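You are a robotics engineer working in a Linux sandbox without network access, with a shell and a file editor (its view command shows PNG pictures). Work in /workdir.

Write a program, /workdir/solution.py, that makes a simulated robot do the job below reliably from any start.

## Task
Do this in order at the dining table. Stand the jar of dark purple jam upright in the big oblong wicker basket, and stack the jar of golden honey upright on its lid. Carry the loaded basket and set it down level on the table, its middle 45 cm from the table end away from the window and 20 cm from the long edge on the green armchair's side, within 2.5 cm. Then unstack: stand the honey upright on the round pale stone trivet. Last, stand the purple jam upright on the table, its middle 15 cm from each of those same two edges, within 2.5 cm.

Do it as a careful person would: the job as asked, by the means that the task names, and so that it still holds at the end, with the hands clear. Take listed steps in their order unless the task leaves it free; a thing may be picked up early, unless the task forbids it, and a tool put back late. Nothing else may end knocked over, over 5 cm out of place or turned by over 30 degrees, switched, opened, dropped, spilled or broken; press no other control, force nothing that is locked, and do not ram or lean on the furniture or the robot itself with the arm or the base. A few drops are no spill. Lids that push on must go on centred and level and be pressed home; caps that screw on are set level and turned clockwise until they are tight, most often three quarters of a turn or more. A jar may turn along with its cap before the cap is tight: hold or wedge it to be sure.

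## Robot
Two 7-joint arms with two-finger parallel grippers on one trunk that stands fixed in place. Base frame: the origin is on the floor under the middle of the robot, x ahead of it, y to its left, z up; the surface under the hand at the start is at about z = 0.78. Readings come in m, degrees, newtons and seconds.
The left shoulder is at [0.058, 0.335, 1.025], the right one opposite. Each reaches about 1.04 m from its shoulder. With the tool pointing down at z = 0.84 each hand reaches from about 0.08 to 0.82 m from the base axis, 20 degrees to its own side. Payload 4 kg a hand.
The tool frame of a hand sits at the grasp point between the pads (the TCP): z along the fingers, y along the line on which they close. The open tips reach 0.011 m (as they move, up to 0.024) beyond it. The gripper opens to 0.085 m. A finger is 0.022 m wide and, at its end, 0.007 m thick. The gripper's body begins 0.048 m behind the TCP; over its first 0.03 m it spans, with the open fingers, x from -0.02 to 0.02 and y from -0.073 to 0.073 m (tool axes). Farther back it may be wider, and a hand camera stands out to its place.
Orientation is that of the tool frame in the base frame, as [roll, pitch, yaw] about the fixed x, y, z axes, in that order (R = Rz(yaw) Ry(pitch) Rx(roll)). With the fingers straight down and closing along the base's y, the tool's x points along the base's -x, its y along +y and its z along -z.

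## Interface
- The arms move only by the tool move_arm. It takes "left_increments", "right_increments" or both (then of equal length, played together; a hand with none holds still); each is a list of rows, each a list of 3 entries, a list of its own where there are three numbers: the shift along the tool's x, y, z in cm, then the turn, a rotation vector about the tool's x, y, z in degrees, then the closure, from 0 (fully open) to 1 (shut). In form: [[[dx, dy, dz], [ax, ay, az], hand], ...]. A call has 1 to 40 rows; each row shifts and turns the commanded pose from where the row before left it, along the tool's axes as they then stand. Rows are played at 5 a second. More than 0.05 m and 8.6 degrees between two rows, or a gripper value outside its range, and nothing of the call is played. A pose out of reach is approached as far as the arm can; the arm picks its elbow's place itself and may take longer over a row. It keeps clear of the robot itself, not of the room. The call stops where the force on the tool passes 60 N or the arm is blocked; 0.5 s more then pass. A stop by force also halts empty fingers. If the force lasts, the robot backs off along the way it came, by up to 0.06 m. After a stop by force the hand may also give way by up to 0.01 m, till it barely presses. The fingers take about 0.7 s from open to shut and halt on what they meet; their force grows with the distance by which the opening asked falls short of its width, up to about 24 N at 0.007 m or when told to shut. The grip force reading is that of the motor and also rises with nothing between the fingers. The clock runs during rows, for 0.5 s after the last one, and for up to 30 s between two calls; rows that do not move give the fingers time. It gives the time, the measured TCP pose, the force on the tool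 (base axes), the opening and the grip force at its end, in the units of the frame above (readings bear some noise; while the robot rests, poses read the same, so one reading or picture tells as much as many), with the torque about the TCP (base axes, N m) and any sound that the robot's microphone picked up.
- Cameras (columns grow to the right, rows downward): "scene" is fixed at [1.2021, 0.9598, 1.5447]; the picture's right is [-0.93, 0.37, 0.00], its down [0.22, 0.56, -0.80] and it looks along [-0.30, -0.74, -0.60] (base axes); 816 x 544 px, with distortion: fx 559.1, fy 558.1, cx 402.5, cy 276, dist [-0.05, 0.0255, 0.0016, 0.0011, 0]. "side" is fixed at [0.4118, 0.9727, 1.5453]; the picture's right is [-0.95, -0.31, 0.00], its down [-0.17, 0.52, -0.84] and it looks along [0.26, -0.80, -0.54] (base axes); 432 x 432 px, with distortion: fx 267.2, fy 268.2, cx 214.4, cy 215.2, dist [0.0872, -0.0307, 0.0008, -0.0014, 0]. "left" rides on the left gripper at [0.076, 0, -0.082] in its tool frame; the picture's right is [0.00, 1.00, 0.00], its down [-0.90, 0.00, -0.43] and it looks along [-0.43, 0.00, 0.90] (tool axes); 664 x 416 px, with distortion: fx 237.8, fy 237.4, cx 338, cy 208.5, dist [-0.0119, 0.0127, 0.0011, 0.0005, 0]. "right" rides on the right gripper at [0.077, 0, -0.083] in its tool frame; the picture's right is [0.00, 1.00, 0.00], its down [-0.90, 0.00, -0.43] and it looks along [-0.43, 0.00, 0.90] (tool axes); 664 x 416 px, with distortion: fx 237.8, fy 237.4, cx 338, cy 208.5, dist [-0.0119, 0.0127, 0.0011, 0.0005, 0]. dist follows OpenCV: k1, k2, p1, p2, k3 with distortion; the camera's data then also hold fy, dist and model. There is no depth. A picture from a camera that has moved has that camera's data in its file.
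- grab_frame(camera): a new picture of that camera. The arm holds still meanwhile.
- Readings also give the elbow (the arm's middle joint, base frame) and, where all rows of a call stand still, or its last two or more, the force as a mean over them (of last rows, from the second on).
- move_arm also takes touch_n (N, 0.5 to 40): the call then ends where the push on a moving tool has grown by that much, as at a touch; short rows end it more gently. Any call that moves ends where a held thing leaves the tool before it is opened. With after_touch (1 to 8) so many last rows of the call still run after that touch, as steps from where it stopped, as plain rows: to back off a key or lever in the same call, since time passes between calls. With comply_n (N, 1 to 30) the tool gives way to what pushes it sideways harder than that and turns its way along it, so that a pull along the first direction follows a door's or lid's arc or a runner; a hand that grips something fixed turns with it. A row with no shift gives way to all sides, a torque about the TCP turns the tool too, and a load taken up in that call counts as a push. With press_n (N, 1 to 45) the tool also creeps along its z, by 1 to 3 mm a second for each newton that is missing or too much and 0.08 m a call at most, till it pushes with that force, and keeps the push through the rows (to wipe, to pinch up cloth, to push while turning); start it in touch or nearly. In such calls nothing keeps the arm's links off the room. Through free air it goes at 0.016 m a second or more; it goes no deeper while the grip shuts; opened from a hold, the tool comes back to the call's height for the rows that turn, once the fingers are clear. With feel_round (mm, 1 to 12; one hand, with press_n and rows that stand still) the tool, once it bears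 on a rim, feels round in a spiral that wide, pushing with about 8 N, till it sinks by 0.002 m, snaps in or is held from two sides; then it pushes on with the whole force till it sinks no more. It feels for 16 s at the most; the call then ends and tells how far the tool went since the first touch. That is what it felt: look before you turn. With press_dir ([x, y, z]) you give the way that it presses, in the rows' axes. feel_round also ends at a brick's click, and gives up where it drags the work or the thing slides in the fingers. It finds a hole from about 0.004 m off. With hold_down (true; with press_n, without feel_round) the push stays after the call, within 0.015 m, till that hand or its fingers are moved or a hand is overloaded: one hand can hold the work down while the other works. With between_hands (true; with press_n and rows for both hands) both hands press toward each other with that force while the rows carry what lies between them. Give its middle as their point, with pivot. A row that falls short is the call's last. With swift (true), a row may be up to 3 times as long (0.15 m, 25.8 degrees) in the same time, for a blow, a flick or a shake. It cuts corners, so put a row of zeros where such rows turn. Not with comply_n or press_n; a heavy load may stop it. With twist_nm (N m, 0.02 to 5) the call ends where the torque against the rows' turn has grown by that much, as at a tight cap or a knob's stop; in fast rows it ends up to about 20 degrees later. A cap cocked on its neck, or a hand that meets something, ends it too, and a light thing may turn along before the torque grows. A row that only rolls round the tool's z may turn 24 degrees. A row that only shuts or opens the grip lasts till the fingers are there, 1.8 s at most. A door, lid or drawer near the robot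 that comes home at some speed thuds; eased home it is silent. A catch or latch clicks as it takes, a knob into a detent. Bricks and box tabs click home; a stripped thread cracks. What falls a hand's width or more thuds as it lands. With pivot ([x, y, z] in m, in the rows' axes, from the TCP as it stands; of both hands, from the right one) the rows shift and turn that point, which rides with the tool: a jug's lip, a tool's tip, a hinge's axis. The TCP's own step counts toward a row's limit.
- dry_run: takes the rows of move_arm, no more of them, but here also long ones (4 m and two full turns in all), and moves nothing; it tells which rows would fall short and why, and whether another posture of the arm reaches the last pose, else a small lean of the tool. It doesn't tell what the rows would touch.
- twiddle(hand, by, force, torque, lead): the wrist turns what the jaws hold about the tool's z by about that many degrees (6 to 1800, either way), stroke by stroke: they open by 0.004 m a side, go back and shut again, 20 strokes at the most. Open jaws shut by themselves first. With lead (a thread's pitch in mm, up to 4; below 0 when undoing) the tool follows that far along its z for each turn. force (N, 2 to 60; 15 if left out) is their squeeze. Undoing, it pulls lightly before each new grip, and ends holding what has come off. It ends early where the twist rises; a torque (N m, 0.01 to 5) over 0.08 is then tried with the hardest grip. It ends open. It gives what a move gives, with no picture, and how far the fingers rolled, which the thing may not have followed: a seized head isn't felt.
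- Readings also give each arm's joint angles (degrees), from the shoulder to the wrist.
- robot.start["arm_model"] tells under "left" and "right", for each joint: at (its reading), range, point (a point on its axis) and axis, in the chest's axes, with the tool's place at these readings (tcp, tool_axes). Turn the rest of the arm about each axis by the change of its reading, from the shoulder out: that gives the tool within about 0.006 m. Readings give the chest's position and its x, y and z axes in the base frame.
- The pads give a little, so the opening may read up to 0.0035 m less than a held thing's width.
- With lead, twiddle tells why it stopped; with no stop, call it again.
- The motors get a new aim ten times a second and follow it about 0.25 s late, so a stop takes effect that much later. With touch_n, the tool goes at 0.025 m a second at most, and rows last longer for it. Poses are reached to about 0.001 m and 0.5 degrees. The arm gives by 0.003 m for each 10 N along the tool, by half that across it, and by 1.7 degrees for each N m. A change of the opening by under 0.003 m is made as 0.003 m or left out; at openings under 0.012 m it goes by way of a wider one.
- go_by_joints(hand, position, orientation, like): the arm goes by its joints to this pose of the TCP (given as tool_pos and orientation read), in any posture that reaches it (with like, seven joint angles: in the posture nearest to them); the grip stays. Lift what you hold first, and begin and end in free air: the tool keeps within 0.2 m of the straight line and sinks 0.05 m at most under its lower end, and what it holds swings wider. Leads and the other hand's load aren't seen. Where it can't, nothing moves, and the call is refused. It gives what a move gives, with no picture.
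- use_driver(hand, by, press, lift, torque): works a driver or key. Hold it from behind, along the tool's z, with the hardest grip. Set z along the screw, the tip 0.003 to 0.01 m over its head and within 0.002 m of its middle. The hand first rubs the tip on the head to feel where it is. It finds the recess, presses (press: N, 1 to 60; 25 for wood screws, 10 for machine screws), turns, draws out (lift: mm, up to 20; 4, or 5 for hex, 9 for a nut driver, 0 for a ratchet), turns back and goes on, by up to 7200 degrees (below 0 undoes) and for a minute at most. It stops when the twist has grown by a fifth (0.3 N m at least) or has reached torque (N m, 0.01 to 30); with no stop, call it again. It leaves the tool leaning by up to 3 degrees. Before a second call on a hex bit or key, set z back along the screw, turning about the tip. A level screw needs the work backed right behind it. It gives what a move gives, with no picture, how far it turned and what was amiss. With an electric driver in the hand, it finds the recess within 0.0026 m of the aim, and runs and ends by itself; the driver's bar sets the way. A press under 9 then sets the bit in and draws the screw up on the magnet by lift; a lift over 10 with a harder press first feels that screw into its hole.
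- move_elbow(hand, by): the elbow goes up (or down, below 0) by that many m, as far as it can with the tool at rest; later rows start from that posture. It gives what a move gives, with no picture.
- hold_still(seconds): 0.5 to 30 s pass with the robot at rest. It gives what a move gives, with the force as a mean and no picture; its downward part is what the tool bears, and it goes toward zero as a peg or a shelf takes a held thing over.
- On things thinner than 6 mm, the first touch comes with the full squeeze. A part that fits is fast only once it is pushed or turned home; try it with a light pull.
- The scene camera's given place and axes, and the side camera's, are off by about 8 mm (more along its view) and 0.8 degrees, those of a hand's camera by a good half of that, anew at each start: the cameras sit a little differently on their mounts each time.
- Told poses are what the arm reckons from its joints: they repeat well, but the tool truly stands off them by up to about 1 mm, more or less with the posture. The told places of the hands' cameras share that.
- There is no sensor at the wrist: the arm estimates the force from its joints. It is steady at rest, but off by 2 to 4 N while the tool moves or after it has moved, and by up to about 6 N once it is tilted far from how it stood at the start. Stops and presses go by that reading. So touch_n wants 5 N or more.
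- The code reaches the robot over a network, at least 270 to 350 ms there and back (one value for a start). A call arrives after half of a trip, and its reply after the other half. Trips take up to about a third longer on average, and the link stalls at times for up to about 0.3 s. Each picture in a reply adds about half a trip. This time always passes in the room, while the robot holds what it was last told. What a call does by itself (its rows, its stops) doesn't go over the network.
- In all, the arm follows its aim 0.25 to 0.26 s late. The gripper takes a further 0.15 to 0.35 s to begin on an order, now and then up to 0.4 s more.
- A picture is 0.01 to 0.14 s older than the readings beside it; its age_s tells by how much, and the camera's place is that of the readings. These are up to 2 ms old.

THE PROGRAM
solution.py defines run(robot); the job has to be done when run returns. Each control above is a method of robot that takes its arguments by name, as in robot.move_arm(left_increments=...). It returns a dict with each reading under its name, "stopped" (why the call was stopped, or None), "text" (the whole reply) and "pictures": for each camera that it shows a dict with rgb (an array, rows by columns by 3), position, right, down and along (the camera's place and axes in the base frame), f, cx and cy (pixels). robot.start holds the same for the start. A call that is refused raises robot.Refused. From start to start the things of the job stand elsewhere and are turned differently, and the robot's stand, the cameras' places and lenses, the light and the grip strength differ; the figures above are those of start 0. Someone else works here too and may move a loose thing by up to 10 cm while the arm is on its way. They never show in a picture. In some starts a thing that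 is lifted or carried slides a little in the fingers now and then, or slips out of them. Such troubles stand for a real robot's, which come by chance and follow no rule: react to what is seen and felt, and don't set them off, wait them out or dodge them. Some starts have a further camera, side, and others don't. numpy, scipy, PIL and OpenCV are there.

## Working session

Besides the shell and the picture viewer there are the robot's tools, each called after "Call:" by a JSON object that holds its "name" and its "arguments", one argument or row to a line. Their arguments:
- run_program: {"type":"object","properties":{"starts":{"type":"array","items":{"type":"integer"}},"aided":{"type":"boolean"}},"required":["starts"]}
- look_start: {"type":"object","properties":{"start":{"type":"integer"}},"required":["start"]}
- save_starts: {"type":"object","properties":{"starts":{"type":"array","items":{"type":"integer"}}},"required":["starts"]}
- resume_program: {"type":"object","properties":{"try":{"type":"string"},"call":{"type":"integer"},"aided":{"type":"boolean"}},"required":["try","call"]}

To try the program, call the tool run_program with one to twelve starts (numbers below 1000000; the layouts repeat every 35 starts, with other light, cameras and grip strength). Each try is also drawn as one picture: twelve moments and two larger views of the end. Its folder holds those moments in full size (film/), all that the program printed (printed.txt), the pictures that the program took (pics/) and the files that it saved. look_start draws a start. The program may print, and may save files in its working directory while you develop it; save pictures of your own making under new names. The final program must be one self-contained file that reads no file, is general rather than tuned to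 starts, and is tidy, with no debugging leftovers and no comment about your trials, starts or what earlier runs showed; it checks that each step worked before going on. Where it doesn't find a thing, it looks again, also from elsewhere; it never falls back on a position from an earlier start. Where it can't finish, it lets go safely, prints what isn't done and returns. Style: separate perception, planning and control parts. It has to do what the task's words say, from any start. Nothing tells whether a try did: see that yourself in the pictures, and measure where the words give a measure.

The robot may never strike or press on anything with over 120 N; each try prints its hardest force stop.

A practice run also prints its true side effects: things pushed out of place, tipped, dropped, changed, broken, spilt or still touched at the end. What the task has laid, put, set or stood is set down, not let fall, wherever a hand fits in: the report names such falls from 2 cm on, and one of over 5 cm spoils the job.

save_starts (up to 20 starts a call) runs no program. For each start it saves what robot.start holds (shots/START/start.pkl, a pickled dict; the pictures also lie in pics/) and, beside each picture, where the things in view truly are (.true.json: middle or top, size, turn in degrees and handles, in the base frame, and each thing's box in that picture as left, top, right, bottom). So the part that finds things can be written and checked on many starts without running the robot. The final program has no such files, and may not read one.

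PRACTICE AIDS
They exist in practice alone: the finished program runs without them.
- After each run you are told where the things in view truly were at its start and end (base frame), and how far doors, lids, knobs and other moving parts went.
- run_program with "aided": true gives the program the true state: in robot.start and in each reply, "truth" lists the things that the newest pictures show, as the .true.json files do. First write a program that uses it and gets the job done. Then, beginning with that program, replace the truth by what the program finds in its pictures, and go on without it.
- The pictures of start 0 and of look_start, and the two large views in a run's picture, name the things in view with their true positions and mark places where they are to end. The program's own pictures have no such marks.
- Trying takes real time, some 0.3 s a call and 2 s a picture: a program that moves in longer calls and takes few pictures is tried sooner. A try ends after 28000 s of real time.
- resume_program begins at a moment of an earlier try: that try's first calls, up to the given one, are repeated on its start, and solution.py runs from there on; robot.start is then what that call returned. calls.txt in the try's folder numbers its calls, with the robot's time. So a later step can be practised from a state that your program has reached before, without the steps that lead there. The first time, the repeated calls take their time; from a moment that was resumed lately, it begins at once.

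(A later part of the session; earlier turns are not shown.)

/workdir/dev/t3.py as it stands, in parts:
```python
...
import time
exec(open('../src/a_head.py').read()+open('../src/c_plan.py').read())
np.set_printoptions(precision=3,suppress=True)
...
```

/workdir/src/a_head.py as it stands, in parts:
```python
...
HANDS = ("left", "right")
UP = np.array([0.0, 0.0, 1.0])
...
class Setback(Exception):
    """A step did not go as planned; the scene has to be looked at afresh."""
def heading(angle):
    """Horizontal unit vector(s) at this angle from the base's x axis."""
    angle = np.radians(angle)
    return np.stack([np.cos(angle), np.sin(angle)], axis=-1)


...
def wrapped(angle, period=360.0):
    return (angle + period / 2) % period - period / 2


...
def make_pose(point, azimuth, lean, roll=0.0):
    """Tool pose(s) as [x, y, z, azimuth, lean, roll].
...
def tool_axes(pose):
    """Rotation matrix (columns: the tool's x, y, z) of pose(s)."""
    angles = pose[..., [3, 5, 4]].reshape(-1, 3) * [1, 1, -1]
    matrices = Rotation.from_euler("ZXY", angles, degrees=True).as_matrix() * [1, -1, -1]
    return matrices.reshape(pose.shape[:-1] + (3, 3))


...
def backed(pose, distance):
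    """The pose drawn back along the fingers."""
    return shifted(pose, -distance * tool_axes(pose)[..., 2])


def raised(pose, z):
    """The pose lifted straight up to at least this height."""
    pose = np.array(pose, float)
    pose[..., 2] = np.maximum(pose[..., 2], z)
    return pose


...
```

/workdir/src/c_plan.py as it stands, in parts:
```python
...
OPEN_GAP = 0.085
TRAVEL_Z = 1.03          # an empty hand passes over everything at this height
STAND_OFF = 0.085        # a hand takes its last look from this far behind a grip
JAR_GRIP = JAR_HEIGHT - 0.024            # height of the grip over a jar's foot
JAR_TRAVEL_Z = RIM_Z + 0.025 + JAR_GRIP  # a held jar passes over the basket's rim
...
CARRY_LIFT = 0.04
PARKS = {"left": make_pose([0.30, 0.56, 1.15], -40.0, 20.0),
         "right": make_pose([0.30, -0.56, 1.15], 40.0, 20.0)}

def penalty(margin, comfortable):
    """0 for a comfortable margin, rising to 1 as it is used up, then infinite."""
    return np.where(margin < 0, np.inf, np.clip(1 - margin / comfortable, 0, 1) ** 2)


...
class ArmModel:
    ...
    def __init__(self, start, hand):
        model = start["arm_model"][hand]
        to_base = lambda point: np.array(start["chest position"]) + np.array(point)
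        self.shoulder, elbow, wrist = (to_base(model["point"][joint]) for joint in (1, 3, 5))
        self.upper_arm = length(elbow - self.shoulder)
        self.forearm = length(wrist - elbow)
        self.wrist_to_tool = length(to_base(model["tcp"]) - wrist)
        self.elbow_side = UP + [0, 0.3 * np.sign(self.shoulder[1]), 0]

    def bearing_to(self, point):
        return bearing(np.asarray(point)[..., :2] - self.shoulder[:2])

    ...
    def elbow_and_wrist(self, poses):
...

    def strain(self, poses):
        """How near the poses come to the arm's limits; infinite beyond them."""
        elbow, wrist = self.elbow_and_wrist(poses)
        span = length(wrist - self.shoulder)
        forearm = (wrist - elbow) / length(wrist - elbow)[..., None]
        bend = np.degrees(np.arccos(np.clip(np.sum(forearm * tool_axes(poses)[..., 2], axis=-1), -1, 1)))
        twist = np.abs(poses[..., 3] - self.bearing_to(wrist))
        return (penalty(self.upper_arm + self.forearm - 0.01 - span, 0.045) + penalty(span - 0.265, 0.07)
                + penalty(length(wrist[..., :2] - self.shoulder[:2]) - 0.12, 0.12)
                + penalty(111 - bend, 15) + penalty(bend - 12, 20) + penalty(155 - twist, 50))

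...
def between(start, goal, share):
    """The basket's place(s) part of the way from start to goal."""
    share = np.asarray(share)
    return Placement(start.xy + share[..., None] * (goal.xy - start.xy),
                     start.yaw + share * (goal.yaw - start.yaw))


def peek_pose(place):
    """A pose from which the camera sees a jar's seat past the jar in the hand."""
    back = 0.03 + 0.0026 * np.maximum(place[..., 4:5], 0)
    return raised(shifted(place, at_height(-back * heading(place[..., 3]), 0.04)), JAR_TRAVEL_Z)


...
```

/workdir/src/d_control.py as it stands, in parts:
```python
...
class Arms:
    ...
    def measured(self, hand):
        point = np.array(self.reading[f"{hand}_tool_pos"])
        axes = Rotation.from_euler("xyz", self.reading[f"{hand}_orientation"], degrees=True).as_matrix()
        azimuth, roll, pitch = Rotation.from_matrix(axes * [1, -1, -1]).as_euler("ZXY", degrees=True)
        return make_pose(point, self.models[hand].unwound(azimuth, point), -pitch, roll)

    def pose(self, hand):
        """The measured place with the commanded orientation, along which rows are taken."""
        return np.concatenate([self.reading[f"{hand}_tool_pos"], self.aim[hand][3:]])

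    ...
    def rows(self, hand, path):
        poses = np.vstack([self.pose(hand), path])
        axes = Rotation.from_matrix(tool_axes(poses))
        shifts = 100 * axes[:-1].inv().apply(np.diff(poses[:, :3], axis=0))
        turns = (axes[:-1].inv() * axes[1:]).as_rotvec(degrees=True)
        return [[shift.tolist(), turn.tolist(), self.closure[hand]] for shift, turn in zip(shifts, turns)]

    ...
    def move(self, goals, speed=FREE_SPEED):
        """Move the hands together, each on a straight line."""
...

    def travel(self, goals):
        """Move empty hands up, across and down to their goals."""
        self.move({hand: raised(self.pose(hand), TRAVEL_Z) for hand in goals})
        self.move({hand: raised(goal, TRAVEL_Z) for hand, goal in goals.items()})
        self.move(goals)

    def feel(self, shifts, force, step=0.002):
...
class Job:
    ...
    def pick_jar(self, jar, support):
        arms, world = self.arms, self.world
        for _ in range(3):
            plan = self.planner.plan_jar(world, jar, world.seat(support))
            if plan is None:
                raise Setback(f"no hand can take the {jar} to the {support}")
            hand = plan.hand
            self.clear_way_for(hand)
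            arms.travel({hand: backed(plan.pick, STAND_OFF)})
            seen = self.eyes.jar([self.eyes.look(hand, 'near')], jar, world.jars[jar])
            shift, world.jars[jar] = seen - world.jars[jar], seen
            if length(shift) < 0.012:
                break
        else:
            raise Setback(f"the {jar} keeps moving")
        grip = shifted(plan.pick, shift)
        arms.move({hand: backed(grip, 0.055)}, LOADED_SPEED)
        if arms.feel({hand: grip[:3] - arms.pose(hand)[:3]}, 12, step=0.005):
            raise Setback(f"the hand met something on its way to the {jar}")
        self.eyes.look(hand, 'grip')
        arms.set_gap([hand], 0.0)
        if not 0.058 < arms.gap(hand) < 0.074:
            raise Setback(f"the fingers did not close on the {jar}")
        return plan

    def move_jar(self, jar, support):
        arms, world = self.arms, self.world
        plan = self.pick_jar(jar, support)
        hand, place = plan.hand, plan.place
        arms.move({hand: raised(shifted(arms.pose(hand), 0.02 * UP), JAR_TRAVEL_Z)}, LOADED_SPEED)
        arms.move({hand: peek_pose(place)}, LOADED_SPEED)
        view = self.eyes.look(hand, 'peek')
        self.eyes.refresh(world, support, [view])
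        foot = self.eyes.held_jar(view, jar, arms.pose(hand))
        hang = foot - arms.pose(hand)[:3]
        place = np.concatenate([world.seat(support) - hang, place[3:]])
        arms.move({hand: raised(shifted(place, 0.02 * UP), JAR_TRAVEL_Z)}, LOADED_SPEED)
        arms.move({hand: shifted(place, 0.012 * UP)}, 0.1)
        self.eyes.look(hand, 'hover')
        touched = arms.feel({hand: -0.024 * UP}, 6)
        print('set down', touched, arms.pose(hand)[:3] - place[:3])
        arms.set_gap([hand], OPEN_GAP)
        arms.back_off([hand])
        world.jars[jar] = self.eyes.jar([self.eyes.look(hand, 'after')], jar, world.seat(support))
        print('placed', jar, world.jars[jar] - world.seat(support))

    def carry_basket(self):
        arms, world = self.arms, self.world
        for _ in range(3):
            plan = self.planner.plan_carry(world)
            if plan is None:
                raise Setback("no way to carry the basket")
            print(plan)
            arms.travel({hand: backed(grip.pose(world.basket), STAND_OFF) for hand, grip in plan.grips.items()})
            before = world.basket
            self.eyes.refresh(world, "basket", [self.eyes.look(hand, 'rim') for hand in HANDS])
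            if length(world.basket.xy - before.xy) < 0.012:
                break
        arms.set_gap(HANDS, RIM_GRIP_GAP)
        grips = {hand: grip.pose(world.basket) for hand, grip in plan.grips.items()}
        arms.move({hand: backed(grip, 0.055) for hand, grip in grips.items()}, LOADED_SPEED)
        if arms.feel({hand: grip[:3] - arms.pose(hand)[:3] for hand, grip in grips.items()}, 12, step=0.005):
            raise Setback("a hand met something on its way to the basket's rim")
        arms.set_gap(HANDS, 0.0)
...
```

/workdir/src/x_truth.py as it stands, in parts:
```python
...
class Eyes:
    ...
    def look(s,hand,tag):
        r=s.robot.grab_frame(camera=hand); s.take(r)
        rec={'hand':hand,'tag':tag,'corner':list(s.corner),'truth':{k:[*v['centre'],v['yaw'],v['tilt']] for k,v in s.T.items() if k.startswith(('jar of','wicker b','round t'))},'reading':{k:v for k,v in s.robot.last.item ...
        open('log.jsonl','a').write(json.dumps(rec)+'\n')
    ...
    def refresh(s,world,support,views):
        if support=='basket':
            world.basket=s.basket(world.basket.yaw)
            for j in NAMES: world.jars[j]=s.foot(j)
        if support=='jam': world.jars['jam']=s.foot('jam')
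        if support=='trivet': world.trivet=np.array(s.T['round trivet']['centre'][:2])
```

View /workdir/runs/005_start23/film.png

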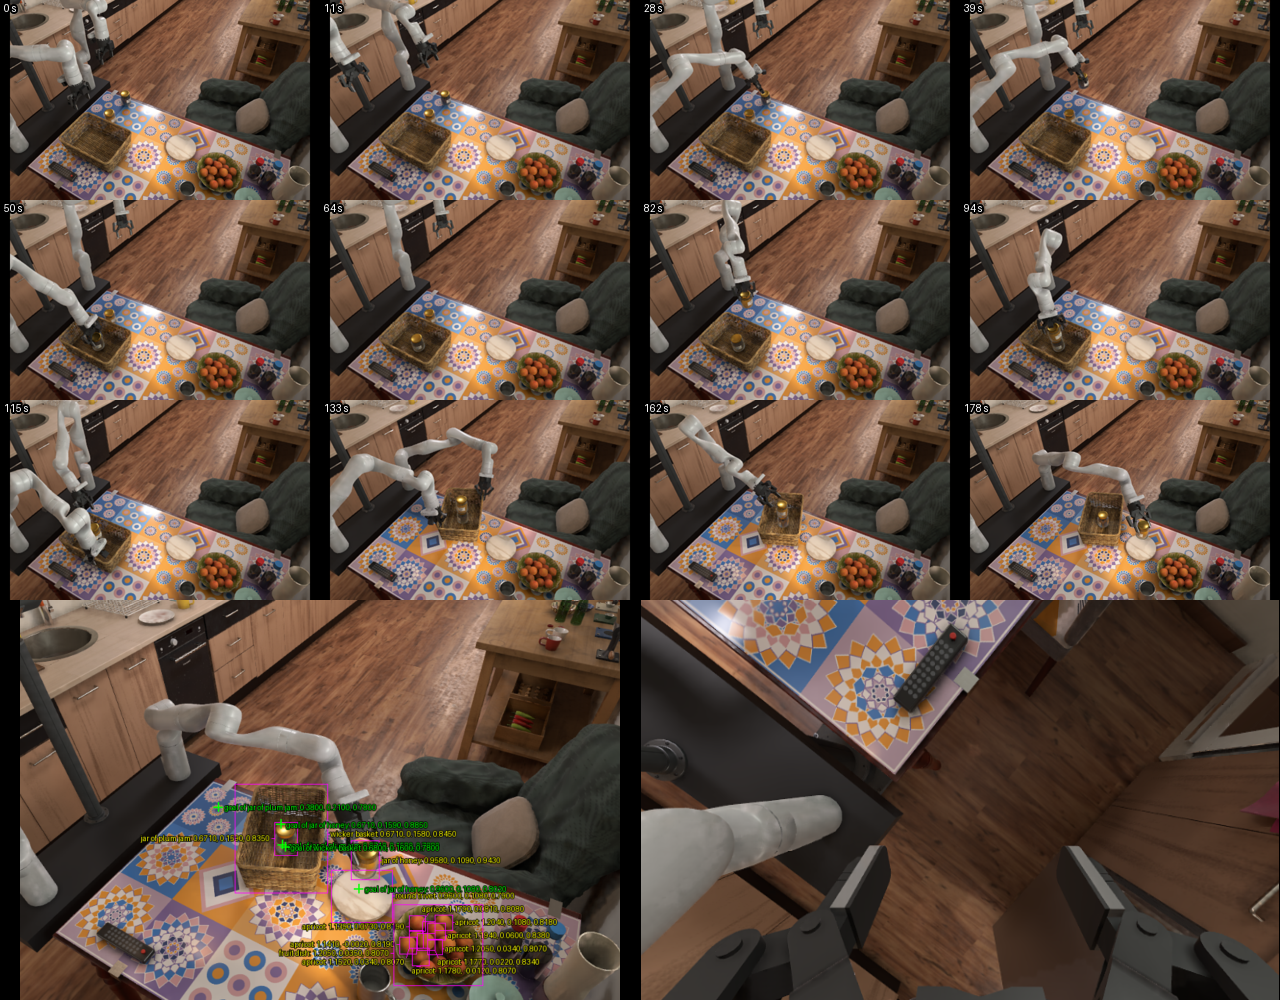

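```bash
cd /workdir/src; python3 - <<'E'
import re
s=open('c_plan.py').read()
s=s.replace('''TRAVEL_Z = 1.03          # an empty hand passes over everything at this height
''','''TRAVEL_Z = 1.08          # an empty hand swings over everything at this height
''')
s=s.replace('''PARKS = {"left": make_pose([0.30, 0.56, 1.15], -40.0, 20.0),
         "right": make_pose([0.30, -0.56, 1.15], 40.0, 20.0)}''','''PARKS = {"left": make_pose([0.40, 0.58, 1.18], -60.0, 35.0),
         "right": make_pose([0.40, -0.58, 1.18], 60.0, 35.0)}''')
s=s.replace('''        self.elbow_side = UP + [0, 0.3 * np.sign(self.shoulder[1]), 0]
''','''        self.elbow_side = UP + [0, 0.2 * np.sign(self.shoulder[1]), 0]
        self.turn_sense = np.sign(model["axis"][0][2])
''')
s=s.replace('''    def strain(self, poses):''','''    def posture(self, pose):
        """Rough joint angles for the pose with the elbow up and no joint wound round."""
        elbow, wrist = self.elbow_and_wrist(pose)
        toward = self.bearing_to(wrist)
        slope = lambda link: np.degrees(np.arctan2(link[:2] @ heading(toward), link[2])) % 360
        upper_arm = wrapped(slope(elbow - self.shoulder))
        forearm, hand = slope(wrist - elbow), slope(pose[:3] - wrist)
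        return [float(angle) for angle in (self.turn_sense * toward, upper_arm, 0, forearm - upper_arm, 0,
                                           hand - forearm, self.turn_sense * (pose[3] - toward))]

    def strain(self, poses):''')
s=s.replace("penalty(bend - 12, 20)","0.3 * penalty(bend, 30)")
open('c_plan.py','w').write(s)
s=open('d_control.py').read()
s=s.replace('''    def travel(self, goals):
        """Move empty hands up, across and down to their goals."""
        self.move({hand: raised(self.pose(hand), TRAVEL_Z) for hand in goals})
        self.move({hand: raised(goal, TRAVEL_Z) for hand, goal in goals.items()})
        self.move(goals)
''','''    def swing(self, hand, goal):
        """Bring an empty hand up and across to over the goal, with the elbow up."""
        self.move({hand: raised(self.pose(hand), TRAVEL_Z)})
        goal = raised(goal, TRAVEL_Z)
        orientation = Rotation.from_matrix(tool_axes(goal)).as_euler("xyz", degrees=True)
        try:
            self.reading = self.robot.go_by_joints(hand=hand, position=goal[:3].tolist(), orientation=orientation.tolist(),
                                                   like=self.models[hand].posture(goal))
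        except self.robot.Refused as e:
            print('REFUSED', e)
            self.move({hand: goal})
            return
        print('like', np.round(self.models[hand].posture(goal)), self.reading[f'{hand}_elbow'], self.models[hand].elbow_and_wrist(goal)[0])
        self.aim[hand] = goal
        if self.reading["stopped"]:
            self.aim[hand] = self.measured(hand)
            raise Setback(self.reading["stopped"])

    def travel(self, goals):
        for hand, goal in goals.items():
            self.swing(hand, goal)
        self.move(goals)

    def reaches(self, paths):
        """Whether the hands, from their present postures, can pass through these poses."""
        reply = self.robot.dry_run(**{f"{hand}_increments": self.rows(hand, path) for hand, path in paths.items()})
        print('DRY', reply['text'][:400])
        return "fall short" not in reply["text"]
''')
s=s.replace('''            arms.travel({hand: backed(plan.pick, STAND_OFF)})
''','''            arms.travel({hand: backed(plan.pick, STAND_OFF)})
            arms.reaches({hand: [plan.pick, raised(plan.pick, JAR_TRAVEL_Z), peek_pose(plan.place), raised(plan.place, JAR_TRAVEL_Z), plan.place, backed(plan.place, STAND_OFF)]})
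''')
s=s.replace('''            before = world.basket
''','''            arms.reaches({hand: [grip.pose(world.basket), *grip.pose(between(world.basket, plan.goal, np.linspace(0, 1, 7)), CARRY_LIFT), grip.pose(plan.goal)] for hand, grip in plan.grips.items()})
            before = world.basket
''')
s=s.replace('''        self.eyes.refresh(world, support, [view])
''','''        self.eyes.look(HANDS[hand == 'left'], 'watch')
        self.eyes.refresh(world, support, [view])
''')
open('d_control.py','w').write(s)
E
cat a_head.py x_truth.py c_plan.py d_control.py x_spy.py > ../solution.py
```

```text
(no output)
```

Call:
{"name": "run_program", "arguments": {
  "starts": [2,3,4,5,6,7,8,9,10,14,20,23],
  "aided": true
}}

```text
start 2: the program ran to its end; ended at 271 s after 123 calls; force stops 0; side effects: none; picture: runs/006_start2/film.png
truly, at the start (base frame, m): jar of plum jam middle [0.582, 0.211, 0.827], turned -45.0 degrees; wicker basket top [0.595, -0.116, 0.788], turned 180.0 degrees; jar of honey middle [0.459, 0.076, 0.827], turned 108.0 degrees; wicker basket middle [0.595, -0.116, 0.845], turned 180.0 degrees; dining table top [0.85, 0.18, 0.78], turned 180.0 degrees; round trivet middle [0.904, 0.031, 0.79], turned 169.0 degrees; remote control middle [0.4, -0.34, 0.789], turned -90.0 degrees; remote control power key middle [0.47, -0.34, 0.801], slid to -0.0 (shut 0.0, open 0.003)
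truly, at the end (base frame, m): jar of plum jam middle [0.33, 0.211, 0.827], turned -45.0 degrees; wicker basket top [0.63, 0.16, 0.788], turned -143.0 degrees; jar of honey middle [0.904, 0.03, 0.846], turned 132.0 degrees; wicker basket middle [0.63, 0.16, 0.845], turned -143.0 degrees; dining table top [0.85, 0.18, 0.78], turned 180.0 degrees; round trivet middle [0.904, 0.031, 0.79], turned 169.0 degrees
truly, parts that move: remote control power key slides from 0 (shut) to 3 (open) mm: -0 at the start, -0 to -0 on the way, -0 at the end
.0047] [-179.9, -24.8, 41.0] F [0.7, 1.0, -3.9] M [-0.4, 0.14, -0.09] g 0.0672 31.2 J [40, 47, 0, 48, 0, 60, 0]  
      T jar of plum jam [0.628, 0.161, 0.981] -48.0 0
  #111 246.6 r n19 [0.2618, 0.1436, 1.004] [180.0, -24.8, 44.0] F [1.5, 2.0, -4.1] M [-0.41, 0.38, 0.09] g 0.0672 31.2 J [76, 16, 3, 101, 17, 42, -40]  
      T jar of plum jam [0.262, 0.143, 0.981] -45.0 0
  #114 249.6 r n5 [0.3298, 0.211, 1.006] [-179.8, -25.0, 43.9] F [2.1, -0.1, -3.4] M [-0.34, 0.29, 0.12] g 0.0672 31.4 J [70, 27, 2, 84, 13, 46, -31]  
      T jar of plum jam [0.33, 0.211, 0.983] -45.0 0
  #115 252.7 r n11 [0.3296, 0.2112, 0.8625] [-179.8, -25.0, 43.9] F [1.0, 2.0, -3.5] M [-0.44, 0.28, 0.01] g 0.0672 31.5 J [72, 37, 6, 96, 16, 24, -38]  
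      T jar of plum jam [0.33, 0.211, 0.839] -45.0 0
      T jar of plum jam [0.33, 0.21, 0.838] -45.0 0
  #117 255.9 r n12 [0.3301, 0.2109, 0.8503] [-179.9, -25.0, 43.9] F [1.0, 1.6, -1.4] M [-0.48, 0.2, 0.03] g 0.0672 32.1 J [72, 38, 6, 97, 16, 23, -38] stopped in row 9 (right hand): the force on the tool changed by as much as was asked; the commanded pose now l 
      T jar of plum jam [0.33, 0.211, 0.827] -45.0 0
set down True [0.0003 0.0003 0.0003]
  #118 257.7 r n2 [0.3301, 0.2109, 0.8504] [-179.8, -25.0, 43.9] F [1.2, 2.2, 0.6] M [-0.52, 0.19, 0.06] g 0.0851 0.1 J [72, 38, 6, 97, 16, 23, -38]  
  #119 259.5 r n5 [0.304, 0.1855, 0.928] [-179.8, -25.1, 43.9] F [1.0, 1.3, 2.1] M [-0.39, 0.32, -0.04] g 0.0851 0.1 J [74, 28, 5, 99, 16, 32, -38]  
placed jam [ 0.     0.001 -0.   ]
  #121 261.2 l n0 [0.4002, 0.5799, 1.1798] [-179.7, -35.0, -60.2] F [1.2, 0.4, -0.1] M [0.05, 0.03, -0.27] g 0.0851 0.1 J [-73, 25, -26, 63, -24, 105, 104]  
  #121 261.2 r n0 [0.3043, 0.1857, 0.9275] [-179.8, -25.0, 43.9] F [0.9, 1.5, 2.1] M [-0.39, 0.3, -0.03] g 0.0851 0.1 J [74, 28, 5, 99, 16, 32, -38]  
like [-59.  23.   0.  63.   0. 113. 119.] [0.105, 0.4971, 1.4091] [0.1237 0.4824 1.4111]
  #122 263.4 r n6 [0.3039, 0.1853, 1.0797] [-179.8, -25.0, 43.8] F [-0.4, 0.9, 2.2] M [-0.52, 0.18, -0.11] g 0.0851 0.1 J [71, 20, 2, 82, 12, 57, -31]  
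  #123 271.2 l n0 [0.4003, 0.5799, 1.1798] [-179.7, -35.0, -60.2] F [1.9, 1.5, 0.0] M [0.01, 0.18, -0.39] g 0.0851 0.1 J [-73, 25, -26, 63, -24, 105, 104]  
  #123 271.2 r n0 [0.4001, -0.58, 1.1798] [-179.8, -34.7, 59.8] F [3.3, 1.4, 0.8] M [-0.27, 0.45, 0.31] g 0.0851 0.1 J [-71, 24, -23, 63, -24, 106, 105]  
like [-58.  22.   0.  64.   0. 112. 118.] [0.11, -0.494, 1.409] [ 0.1199 -0.485   1.4135]
real time 517 cpu 6

start 3: the program ran to its end; ended at 277 s after 125 calls; force stops 0; side effects: none; picture: runs/006_start3/film.png
truly, at the start (base frame, m): jar of plum jam middle [0.322, 0.163, 0.827], turned 33.0 degrees; wicker basket top [0.421, -0.242, 0.788], turned 180.0 degrees; jar of honey middle [0.663, 0.049, 0.827], turned 20.0 degrees; wicker basket middle [0.421, -0.242, 0.845], turned 180.0 degrees; dining table top [0.85, 0.08, 0.78], turned 180.0 degrees; round trivet middle [0.867, 0.071, 0.79], turned 27.0 degrees; remote control power key middle [0.47, -0.44, 0.801], slid to -0.0 (shut 0.0, open 0.003); remote control middle [0.4, -0.44, 0.789], turned -90.0 degrees
truly, at the end (base frame, m): jar of plum jam middle [0.33, 0.11, 0.827], turned -51.0 degrees; wicker basket top [0.62, 0.056, 0.788], turned 112.0 degrees; jar of honey middle [0.867, 0.071, 0.846], turned -102.0 degrees; wicker basket middle [0.62, 0.056, 0.845], turned 112.0 degrees; dining table top [0.85, 0.08, 0.78], turned 180.0 degrees; round trivet middle [0.867, 0.071, 0.79], turned 27.0 degrees; remote control power key middle [0.47, -0.44, 0.801], slid to -0.0 (shut 0.0, open 0.003); remote control middle [0.4, -0.44, 0.789], turned -90.0 degrees
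truly, parts that move: remote control power key slides from 0 (shut) to 3 (open) mm: -0 at the start, -0 to -0 on the way, -0 at the end
.005] [-179.9, -15.1, 35.1] F [1.4, 0.2, -6.2] M [0.13, 0.09, -0.18] g 0.0668 38.5 J [33, 43, -2, 52, 2, 70, 0]  
      T jar of plum jam [0.62, 0.057, 0.981] -79.0 1
  #113 255.2 r n17 [0.2938, 0.0509, 1.0046] [-180.0, -14.8, 58.6] F [2.8, 0.8, -5.5] M [-0.06, 0.41, -0.09] g 0.066 36.2 J [47, 12, -14, 103, 4, 50, -4]  
      T jar of plum jam [0.294, 0.051, 0.979] -52.0 1
  #116 257.9 r n4 [0.3306, 0.11, 1.0051] [-179.9, -15.1, 58.6] F [0.4, -0.4, -5.9] M [0.15, -0.02, -0.05] g 0.066 37.0 J [49, 21, -13, 91, 6, 53, -5]  
      T jar of plum jam [0.33, 0.11, 0.98] -52.0 1
  #117 261.0 r n11 [0.3293, 0.1104, 0.8641] [-179.9, -15.0, 58.6] F [0.8, 2.5, -7.3] M [-0.25, -0.02, -0.12] g 0.066 36.6 J [52, 31, -9, 104, 9, 30, -8]  
      T jar of plum jam [0.329, 0.11, 0.839] -52.0 1
  #119 264.0 r n12 [0.3296, 0.11, 0.853] [-179.9, -15.0, 58.6] F [0.2, 1.8, -5.5] M [-0.1, 0.08, -0.1] g 0.066 36.0 J [52, 32, -8, 105, 9, 28, -8] stopped in row 8 (right hand): the force on the tool changed by as much as was asked; the commanded pose now l 
      T jar of plum jam [0.329, 0.109, 0.828] -52.0 1
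set down True [-0.0002  0.0001  0.0004]
  #120 265.6 r n2 [0.3297, 0.1102, 0.8532] [-179.9, -15.1, 58.6] F [-0.1, 0.6, -0.5] M [0.05, -0.1, -0.09] g 0.0853 0.0 J [52, 32, -8, 105, 9, 28, -8]  
      T jar of plum jam [0.33, 0.11, 0.827] -51.0 0
  #121 267.4 r n5 [0.3183, 0.0911, 0.9356] [-179.9, -15.1, 58.6] F [0.8, 0.8, -1.8] M [-0.1, 0.0, -0.04] g 0.0853 0.1 J [50, 22, -11, 103, 7, 40, -6]  
placed jam [ 0. -0. -0.]
  #123 269.0 l n0 [0.4002, 0.58, 1.18] [-179.9, -35.0, -59.8] F [-0.7, 0.2, 0.8] M [0.11, 0.04, -0.16] g 0.0853 0.2 J [-73, 25, -26, 63, -24, 105, 104]  
  #123 269.0 r n0 [0.3182, 0.0912, 0.9352] [-179.9, -15.0, 58.6] F [1.1, 1.2, -1.3] M [-0.19, 0.05, -0.04] g 0.0853 0.1 J [50, 22, -11, 103, 7, 40, -6]  
like [-58.  22.   0.  64.   0. 112. 118.] [0.1051, 0.497, 1.4089] [0.1174 0.4871 1.4129]
  #124 270.8 r n5 [0.3174, 0.0915, 1.0804] [-179.9, -15.1, 58.6] F [0.9, -0.6, -1.0] M [0.19, 0.12, -0.06] g 0.0853 0.1 J [49, 15, -13, 85, 4, 65, -3]  
  #125 277.2 l n0 [0.4003, 0.58, 1.18] [-179.9, -35.0, -59.8] F [-0.4, -0.3, 0.4] M [0.13, 0.08, -0.14] g 0.0853 0.0 J [-73, 25, -26, 63, -24, 105, 104]  
  #125 277.2 r n0 [0.4002, -0.5801, 1.1802] [-179.8, -35.1, 59.8] F [2.6, 1.9, -0.8] M [-0.11, 0.19, -0.09] g 0.0853 0.0 J [-72, 25, -24, 63, -24, 106, 105]  
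like [-58.  22.   0.  64.   0. 112. 118.] [0.1079, -0.4962, 1.4091] [ 0.1179 -0.4867  1.4132]
real time 520 cpu 4

start 4: the program ran to its end; ended at 282 s after 123 calls; force stops 0; side effects: none; picture: runs/006_start4/film.png
truly, at the start (base frame, m): jar of plum jam middle [0.313, 0.234, 0.827], turned -34.0 degrees; wicker basket top [0.358, -0.041, 0.788], turned 180.0 degrees; jar of honey middle [0.571, 0.273, 0.827], turned 87.0 degrees; wicker basket middle [0.358, -0.041, 0.845], turned 180.0 degrees; dining table top [0.85, 0.18, 0.78], turned 180.0 degrees; round trivet middle [0.839, 0.078, 0.79], turned -124.0 degrees; remote control middle [0.4, -0.34, 0.789], turned -90.0 degrees; remote control power key middle [0.47, -0.34, 0.801], slid to -0.0 (shut 0.0, open 0.003)
truly, at the end (base frame, m): jar of plum jam middle [0.33, 0.21, 0.827], turned -11.0 degrees; wicker basket top [0.627, 0.163, 0.788], turned -127.0 degrees; jar of honey middle [0.839, 0.079, 0.846], turned 132.0 degrees; wicker basket middle [0.627, 0.163, 0.845], turned -127.0 degrees; dining table top [0.85, 0.18, 0.78], turned 180.0 degrees; round trivet middle [0.839, 0.078, 0.79], turned -124.0 degrees
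truly, parts that move: remote control power key slides from 0 (shut) to 3 (open) mm: -0 at the start, -0 to -0 on the way, -0 at the end
1.0055] [179.9, -24.9, 41.5] F [0.7, -1.1, -5.7] M [0.16, -0.14, 0.03] g 0.0668 26.1 J [40, 47, -2, 48, 1, 60, 0]  
      T jar of plum jam [0.627, 0.162, 0.982] -13.0 0
  #111 256.2 r n19 [0.2609, 0.1448, 1.0042] [179.8, -25.0, 43.9] F [1.5, -1.1, -6.6] M [0.32, 0.04, 0.09] g 0.0668 26.2 J [78, 16, 4, 101, 17, 42, -40]  
      T jar of plum jam [0.261, 0.145, 0.98] -11.0 0
      T jar of plum jam [0.262, 0.145, 0.98] -11.0 0
  #114 259.1 r n5 [0.3293, 0.2095, 1.0043] [179.8, -24.9, 43.9] F [-0.3, -1.4, -5.6] M [0.06, -0.19, 0.1] g 0.0668 25.7 J [70, 27, 3, 85, 12, 46, -31]  
      T jar of plum jam [0.33, 0.209, 0.981] -11.0 0
  #115 262.2 r n11 [0.3288, 0.2104, 0.8638] [179.8, -25.0, 43.9] F [0.5, 0.3, -3.1] M [0.0, -0.1, 0.04] g 0.0668 26.0 J [73, 37, 6, 96, 16, 25, -38]  
      T jar of plum jam [0.329, 0.21, 0.84] -11.0 0
  #117 265.7 r n12 [0.3297, 0.2104, 0.8507] [179.9, -25.0, 43.8] F [-0.6, -0.5, -1.5] M [0.04, -0.22, 0.12] g 0.0668 25.5 J [73, 38, 7, 97, 16, 23, -38] stopped in row 10 (right hand): the force on the tool changed by as much as was asked; the commanded pose now  
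      T jar of plum jam [0.33, 0.21, 0.827] -11.0 0
set down True [ 0.0008  0.0006 -0.0005]
  #118 267.5 r n2 [0.3292, 0.21, 0.8507] [179.9, -25.0, 43.9] F [0.0, 0.4, 0.1] M [-0.09, -0.19, 0.14] g 0.0853 0.1 J [73, 38, 7, 97, 16, 23, -38]  
  #119 269.6 r n5 [0.3034, 0.1852, 0.9279] [179.9, -25.0, 43.9] F [1.7, -2.0, -1.7] M [0.35, -0.02, 0.01] g 0.0853 0.1 J [75, 28, 6, 99, 15, 32, -38]  
placed jam [ 0.  0. -0.]
  #121 271.2 l n0 [0.3999, 0.5799, 1.1799] [180.0, -35.2, -59.9] F [-1.6, 0.3, -1.2] M [-0.34, -0.26, -0.01] g 0.0848 0.0 J [-72, 24, -24, 63, -24, 105, 105]  
  #121 271.2 r n0 [0.3036, 0.1852, 0.9276] [179.9, -25.0, 43.9] F [1.6, -2.2, -1.8] M [0.39, -0.04, 0.02] g 0.0853 0.1 J [75, 28, 6, 99, 15, 32, -38]  
like [-57.  23.   0.  63.   0. 112. 117.] [0.1078, 0.495, 1.4089] [0.1171 0.4874 1.4118]
  #122 274.0 r n6 [0.3032, 0.1849, 1.0789] [179.9, -25.0, 43.9] F [2.6, -0.2, -1.3] M [0.1, 0.13, -0.03] g 0.0853 0.1 J [72, 20, 3, 82, 12, 57, -31]  
  #123 281.8 l n0 [0.3999, 0.58, 1.18] [180.0, -35.2, -59.9] F [-1.5, 0.7, -1.1] M [-0.52, -0.27, 0.15] g 0.0848 0.1 J [-72, 24, -24, 63, -24, 105, 105]  
  #123 281.8 r n0 [0.4002, -0.5799, 1.1794] [180.0, -34.7, 60.1] F [0.6, 0.1, -1.4] M [0.12, -0.09, -0.01] g 0.0853 0.1 J [-71, 24, -22, 63, -24, 106, 105]  
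like [-58.  22.   0.  64.   0. 112. 118.] [0.111, -0.4928, 1.4091] [ 0.1205 -0.4845  1.4136]
real time 545 cpu 3

start 5: the program ran to its end; ended at 263 s after 122 calls; force stops 0; side effects: none; picture: runs/006_start5/film.png
truly, at the start (base frame, m): jar of plum jam middle [0.531, 0.24, 0.827], turned -179.0 degrees; wicker basket top [0.441, -0.179, 0.788], turned 180.0 degrees; jar of honey middle [0.435, 0.017, 0.827], turned -46.0 degrees; wicker basket middle [0.441, -0.179, 0.845], turned 180.0 degrees; dining table top [0.85, 0.13, 0.78], turned 180.0 degrees; round trivet middle [0.914, 0.048, 0.79], turned 98.0 degrees; remote control power key middle [0.47, -0.39, 0.801], slid to -0.0 (shut 0.0, open 0.003); remote control middle [0.4, -0.39, 0.789], turned -90.0 degrees
truly, at the end (base frame, m): jar of plum jam middle [0.329, 0.16, 0.827], turned -173.0 degrees; wicker basket top [0.627, 0.113, 0.788], turned -143.0 degrees; jar of honey middle [0.913, 0.047, 0.846], turned 1.0 degrees; wicker basket middle [0.627, 0.113, 0.845], turned -143.0 degrees; dining table top [0.85, 0.13, 0.78], turned 180.0 degrees; round trivet middle [0.914, 0.048, 0.79], turned 98.0 degrees; remote control power key middle [0.47, -0.39, 0.801], slid to -0.0 (shut 0.0, open 0.003); remote control middle [0.4, -0.39, 0.789], turned -90.0 degrees
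truly, parts that move: remote control power key slides from 0 (shut) to 3 (open) mm: -0 at the start, -0 to -0 on the way, -0 at the end
3 J [37, 45, -2, 49, 1, 65, 0]  
      T jar of plum jam [0.627, 0.113, 0.982] 176.0 0
  #110 239.8 r n18 [0.279, 0.0956, 1.0044] [-179.7, -20.0, 51.4] F [0.2, -1.3, -3.4] M [0.06, 0.25, 0.18] g 0.0648 40.2 J [60, 13, -7, 103, 9, 44, -20]  
      T jar of plum jam [0.278, 0.095, 0.979] -173.0 1
      T jar of plum jam [0.278, 0.095, 0.978] -173.0 1
  #113 242.7 r n5 [0.3312, 0.1609, 1.0043] [-179.7, -20.0, 51.4] F [2.3, -1.2, -2.3] M [0.0, 0.36, 0.2] g 0.0648 40.6 J [60, 23, -4, 89, 8, 49, -16]  
      T jar of plum jam [0.33, 0.16, 0.978] -173.0 1
  #114 245.7 r n11 [0.3305, 0.1604, 0.8658] [-179.7, -20.0, 51.4] F [-0.3, -0.3, -4.4] M [-0.05, 0.11, 0.13] g 0.0648 40.5 J [62, 33, -2, 101, 11, 26, -20]  
      T jar of plum jam [0.33, 0.16, 0.84] -173.0 1
  #116 248.7 r n12 [0.3303, 0.1604, 0.8534] [-179.8, -20.1, 51.5] F [-1.1, -1.1, 0.1] M [0.13, 0.03, 0.29] g 0.0648 40.6 J [62, 34, -1, 102, 11, 24, -21] stopped in row 8 (right hand): the force on the tool changed by as much as was asked; the commanded pose now l 
      T jar of plum jam [0.329, 0.16, 0.828] -173.0 1
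set down True [-0.0007 -0.0002  0.    ]
  #117 250.3 r n2 [0.3303, 0.1604, 0.8534] [-179.8, -20.1, 51.5] F [-1.2, -0.2, 2.6] M [-0.09, 0.09, 0.06] g 0.0853 0.0 J [62, 34, -1, 102, 11, 24, -21]  
      T jar of plum jam [0.329, 0.16, 0.827] -173.0 0
  #118 252.1 r n5 [0.312, 0.1382, 0.9331] [-179.8, -20.2, 51.5] F [1.1, -0.7, 2.1] M [-0.05, 0.15, 0.06] g 0.0853 0.1 J [62, 24, -3, 102, 10, 35, -20]  
placed jam [-0.001  0.    -0.   ]
  #120 253.6 l n0 [0.4005, 0.5801, 1.1798] [-180.0, -35.0, -60.0] F [2.6, -1.9, 1.2] M [0.45, 0.35, -0.09] g 0.0853 0.0 J [-71, 24, -23, 63, -24, 105, 105]  
  #120 253.6 r n0 [0.3124, 0.1382, 0.9332] [-179.8, -20.1, 51.5] F [1.1, -0.7, 2.2] M [-0.05, 0.17, 0.07] g 0.0853 0.1 J [61, 24, -3, 102, 10, 35, -20]  
like [-58.  22.   0.  64.   0. 112. 118.] [0.1091, 0.4941, 1.4089] [0.1194 0.4854 1.4137]
  #121 255.6 r n6 [0.3118, 0.1381, 1.0801] [-179.8, -20.1, 51.5] F [-0.9, -1.5, 2.6] M [0.24, -0.09, 0.07] g 0.0853 0.1 J [60, 16, -6, 84, 7, 60, -16]  
  #122 262.6 l n0 [0.4006, 0.5801, 1.1797] [-180.0, -35.0, -60.0] F [1.6, -1.4, 1.9] M [0.45, 0.27, -0.01] g 0.0853 0.1 J [-71, 24, -23, 63, -24, 105, 105]  
  #122 262.6 r n0 [0.4004, -0.58, 1.18] [-179.7, -35.2, 59.6] F [0.0, -2.0, 1.2] M [0.11, 0.13, 0.09] g 0.0853 0.1 J [-71, 24, -22, 63, -25, 106, 105]  
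like [-58.  22.   0.  64.   0. 112. 118.] [0.1101, -0.4951, 1.409] [ 0.1185 -0.4862  1.4133]
real time 513 cpu 9

start 6: the program crashed; ended at 230 s after 96 calls; force stops 0; side effects: none; picture: runs/006_start6/film.png
truly, at the start (base frame, m): jar of plum jam middle [0.371, 0.212, 0.827], turned 162.0 degrees; wicker basket top [0.328, -0.217, 0.788], turned 180.0 degrees; jar of honey middle [0.659, 0.204, 0.827], turned 21.0 degrees; wicker basket middle [0.328, -0.217, 0.845], turned 180.0 degrees; dining table top [0.85, 0.13, 0.78], turned 180.0 degrees; round trivet middle [0.906, 0.084, 0.79], turned -98.0 degrees
truly, at the end (base frame, m): jar of plum jam middle [0.63, 0.11, 0.835], turned 51.0 degrees; wicker basket top [0.63, 0.11, 0.788], turned 113.0 degrees; jar of honey middle [0.631, 0.109, 0.929], turned -92.0 degrees; wicker basket middle [0.63, 0.11, 0.845], turned 113.0 degrees; dining table top [0.85, 0.13, 0.78], turned 180.0 degrees; round trivet middle [0.906, 0.084, 0.79], turned -98.0 degrees; remote control power key middle [0.47, -0.39, 0.801], slid to -0.0 (shut 0.0, open 0.003); remote control middle [0.4, -0.39, 0.789], turned -90.0 degrees
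truly, parts that move: remote control power key slides from 0 (shut) to 3 (open) mm: -0 at the start, -0 to -0 on the way, -0 at the end
8] F [0.0, -0.2, 0.7] M [-0.15, 0.27, -0.11] g 0.0853 0.0 J [76, 11, 45, 112, 48, 23, -72]  
  #88 218.1 r n0 [0.3998, -0.58, 1.1801] [179.8, -35.0, 60.0] F [0.8, -0.1, -1.3] M [0.25, 0.0, -0.09] g 0.0848 0.0 J [-72, 24, -24, 63, -24, 105, 105]  
like [ 39.  11.   0. 110.   0.  16. -37.] [0.088, 0.2472, 1.4359] [0.1511 0.3259 1.4352]
  #89 219.5 l n3 [0.5647, 0.1114, 1.0063] [-179.7, -50.0, -1.8] F [-0.8, -0.6, 0.9] M [0.0, 0.2, 0.05] g 0.0853 0.2 J [82, 24, 58, 120, 59, 6, -89]  
DRY every row is in reach
  #92 221.6 l n2 [0.5883, 0.112, 0.9871] [-179.7, -50.0, -1.7] F [-1.6, 0.1, 0.1] M [-0.06, -0.01, -0.07] g 0.0853 0.0 J [78, 29, 58, 118, 58, 0, -90]  
  #93 224.7 l n11 [0.6305, 0.1096, 0.9524] [-179.7, -50.0, -1.8] F [-0.8, 0.4, -0.1] M [-0.08, 0.08, 0.0] g 0.0853 0.1 J [70, 38, 56, 114, 55, -7, -90]  
  #95 227.5 l n2 [0.6301, 0.1091, 0.9521] [-179.6, -50.0, -1.8] F [-0.5, 0.5, 0.1] M [-0.11, 0.17, -0.15] g 0.0668 34.4 J [70, 38, 56, 114, 55, -7, -90]  
  #96 229.4 l n3 [0.6301, 0.1091, 1.005] [180.0, -49.9, -1.5] F [-0.3, 0.0, 0.9] M [-0.19, 0.19, 0.03] g 0.0 12.9 J [60, 25, 38, 110, 57, 8, -84] stopped in row 3 (left hand): the held thing left the tool; the commanded pose is now the measured one 
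      T jar of honey [0.631, 0.109, 0.929] -92.0 0
real time 427 cpu 7
Traceback (most recent call last):
  File "solution.py", line 756, in run
    try: _run(Spy(robot))
         ~~~~^^^^^^^^^^^^
  File "solution.py", line 727, in run
    Job(robot).run()
    ~~~~~~~~~~~~~~^^
  File "solution.py", line 721, in run
    self.move_jar("honey", "trivet")
    ~~~~~~~~~~~~~^^^^^^^^^^^^^^^^^^^
  File "solution.py", line 662, in move_jar
    arms.move({hand: raised(shifted(arms.pose(hand), 0.02 * UP), JAR_TRAVEL_Z)}, LOADED_SPEED)
    ~~~~~~~~~^^^^^^^^^^^^^^^^^^^^^^^^^^^^^^^^^^^^^^^^^^^^^^^^^^^^^^^^^^^^^^^^^^^^^^^^^^^^^^^^^
  File "solution.py", line 547, in move
    self.follow({hand: self.pose(hand) + eased(count)[:, None] * way for hand, way in ways.items()})
    ~~~~~~~~~~~^^^^^^^^^^^^^^^^^^^^^^^^^^^^^^^^^^^^^^^^^^^^^^^^^^^^^^^^^^^^^^^^^^^^^^^^^^^^^^^^^^^^^
  File "solution.py", line 528, in follow
    raise Setback(stopped)
<run_path>.Setback: stopped in row 3 (left hand): the held thing left the tool; the commanded pose is now the measured one

start 7: the program crashed; ended at 145 s after 70 calls; force stops 0; side effects: wicker basket is still touched; picture: runs/006_start7/film.png
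truly, at the start (base frame, m): jar of plum jam middle [0.422, 0.094, 0.827], turned 48.0 degrees; wicker basket top [0.361, -0.113, 0.788], turned 180.0 degrees; jar of honey middle [0.586, 0.146, 0.827], turned -60.0 degrees; wicker basket middle [0.361, -0.113, 0.845], turned 180.0 degrees; dining table top [0.85, 0.18, 0.78], turned 180.0 degrees; round trivet middle [0.825, 0.012, 0.79], turned -89.0 degrees; remote control power key middle [0.47, -0.34, 0.801], slid to -0.0 (shut 0.0, open 0.003); remote control middle [0.4, -0.34, 0.789], turned -90.0 degrees
truly, at the end (base frame, m): jar of plum jam middle [0.636, 0.166, 0.841], turned 67.0 degrees; wicker basket top [0.637, 0.166, 0.794], turned -134.0 degrees; jar of honey middle [0.633, 0.163, 0.935], turned -60.0 degrees; wicker basket middle [0.635, 0.165, 0.851], turned -134.0 degrees; dining table top [0.85, 0.18, 0.78], turned 180.0 degrees; round trivet middle [0.825, 0.012, 0.79], turned -89.0 degrees; remote control power key middle [0.47, -0.34, 0.801], slid to -0.0 (shut 0.0, open 0.003); apricot middle [1.089, 0.073, 0.819], turned -110.0 degrees; remote control middle [0.4, -0.34, 0.789], turned -90.0 degrees; apricot middle [1.129, 0.081, 0.808], turned 5.0 degrees; apricot middle [1.102, 0.034, 0.807], turned 105.0 degrees; apricot middle [1.154, 0.108, 0.818], turned 1.0 degrees
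truly, parts that move: remote control power key slides from 0 (shut) to 3 (open) mm: -0 at the start, -0 to -0 on the way, -0 at the end
, -29.2, -85.9] F [4.5, -1.9, -7.1] M [0.01, 0.17, 0.18] g 0.008 27.6 J [20, 46, -20, 70, -16, 55, 64]  
  #64 131.4 r n8 [0.1874, -0.1134, 0.9269] [174.2, 10.1, 89.2] F [-4.4, -0.7, -8.1] M [0.14, 0.21, -0.09] g 0.008 27.3 J [50, 9, -23, 124, 14, 57, 8]  
      T jar of plum jam [0.362, -0.113, 0.871] 22.0 0
      T jar of honey [0.362, -0.113, 0.965] -106.0 0
      T wicker basket [0.361, -0.113, 0.881] -180.0 0
  #67 141.3 l n40 [0.753, 0.2858, 0.9273] [174.9, -29.6, -42.1] F [4.7, 0.7, -11.8] M [0.84, -0.78, 0.36] g 0.0085 27.7 J [-12, 48, -9, 63, -23, 55, 61]  
  #67 141.3 r n40 [0.5061, 0.0372, 0.93] [173.4, 9.9, 134.1] F [-5.3, -4.7, -4.3] M [0.22, -0.1, 0.25] g 0.0087 27.5 J [32, 39, -24, 76, 28, 64, 73]  
      T jar of plum jam [0.634, 0.165, 0.862] 67.0 3
      T jar of honey [0.63, 0.161, 0.956] -61.0 3
      T wicker basket [0.633, 0.163, 0.872] -134.0 3
  #70 144.4 l n6 [0.7553, 0.2877, 0.9035] [174.4, -29.3, -41.6] F [10.3, 7.4, -6.4] M [0.54, -0.18, 0.4] g 0.008 27.5 J [-12, 50, -9, 64, -23, 53, 62]  
  #70 144.4 r n6 [0.5092, 0.0381, 0.9122] [172.7, 9.9, 134.2] F [-5.9, -8.6, 13.4] M [0.34, 0.11, 0.29] g 0.0085 27.4 J [32, 40, -22, 78, 28, 60, 73]  
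      T jar of plum jam [0.636, 0.166, 0.841] 67.0 2
      T jar of honey [0.633, 0.163, 0.935] -60.0 2
      T wicker basket [0.635, 0.165, 0.851] -134.0 2
real time 283 cpu 3
Traceback (most recent call last):
  File "solution.py", line 756, in run
    try: _run(Spy(robot))
         ~~~~^^^^^^^^^^^^
  File "solution.py", line 727, in run
    Job(robot).run()
    ~~~~~~~~~~~~~~^^
  File "solution.py", line 720, in run
    self.carry_basket()
    ~~~~~~~~~~~~~~~~~^^
  File "solution.py", line 706, in carry_basket
    arms.move({hand: hold.pose(plan.goal, 0.01) for hand, hold in holds.items()}, 0.04)
    ~~~~~~~~~^^^^^^^^^^^^^^^^^^^^^^^^^^^^^^^^^^^^^^^^^^^^^^^^^^^^^^^^^^^^^^^^^^^^^^^^^^
  File "solution.py", line 547, in move
    self.follow({hand: self.pose(hand) + eased(count)[:, None] * way for hand, way in ways.items()})
    ~~~~~~~~~~~^^^^^^^^^^^^^^^^^^^^^^^^^^^^^^^^^^^^^^^^^^^^^^^^^^^^^^^^^^^^^^^^^^^^^^^^^^^^^^^^^^^^^
  File "solution.py", line 533, in follow
    raise Setback(f"the {hand} hand fell short of its pose")
<run_path>.Setback: the right hand fell short of its pose

start 8: the program ran to its end; ended at 272 s after 123 calls; force stops 0; side effects: none; picture: runs/006_start8/film.png
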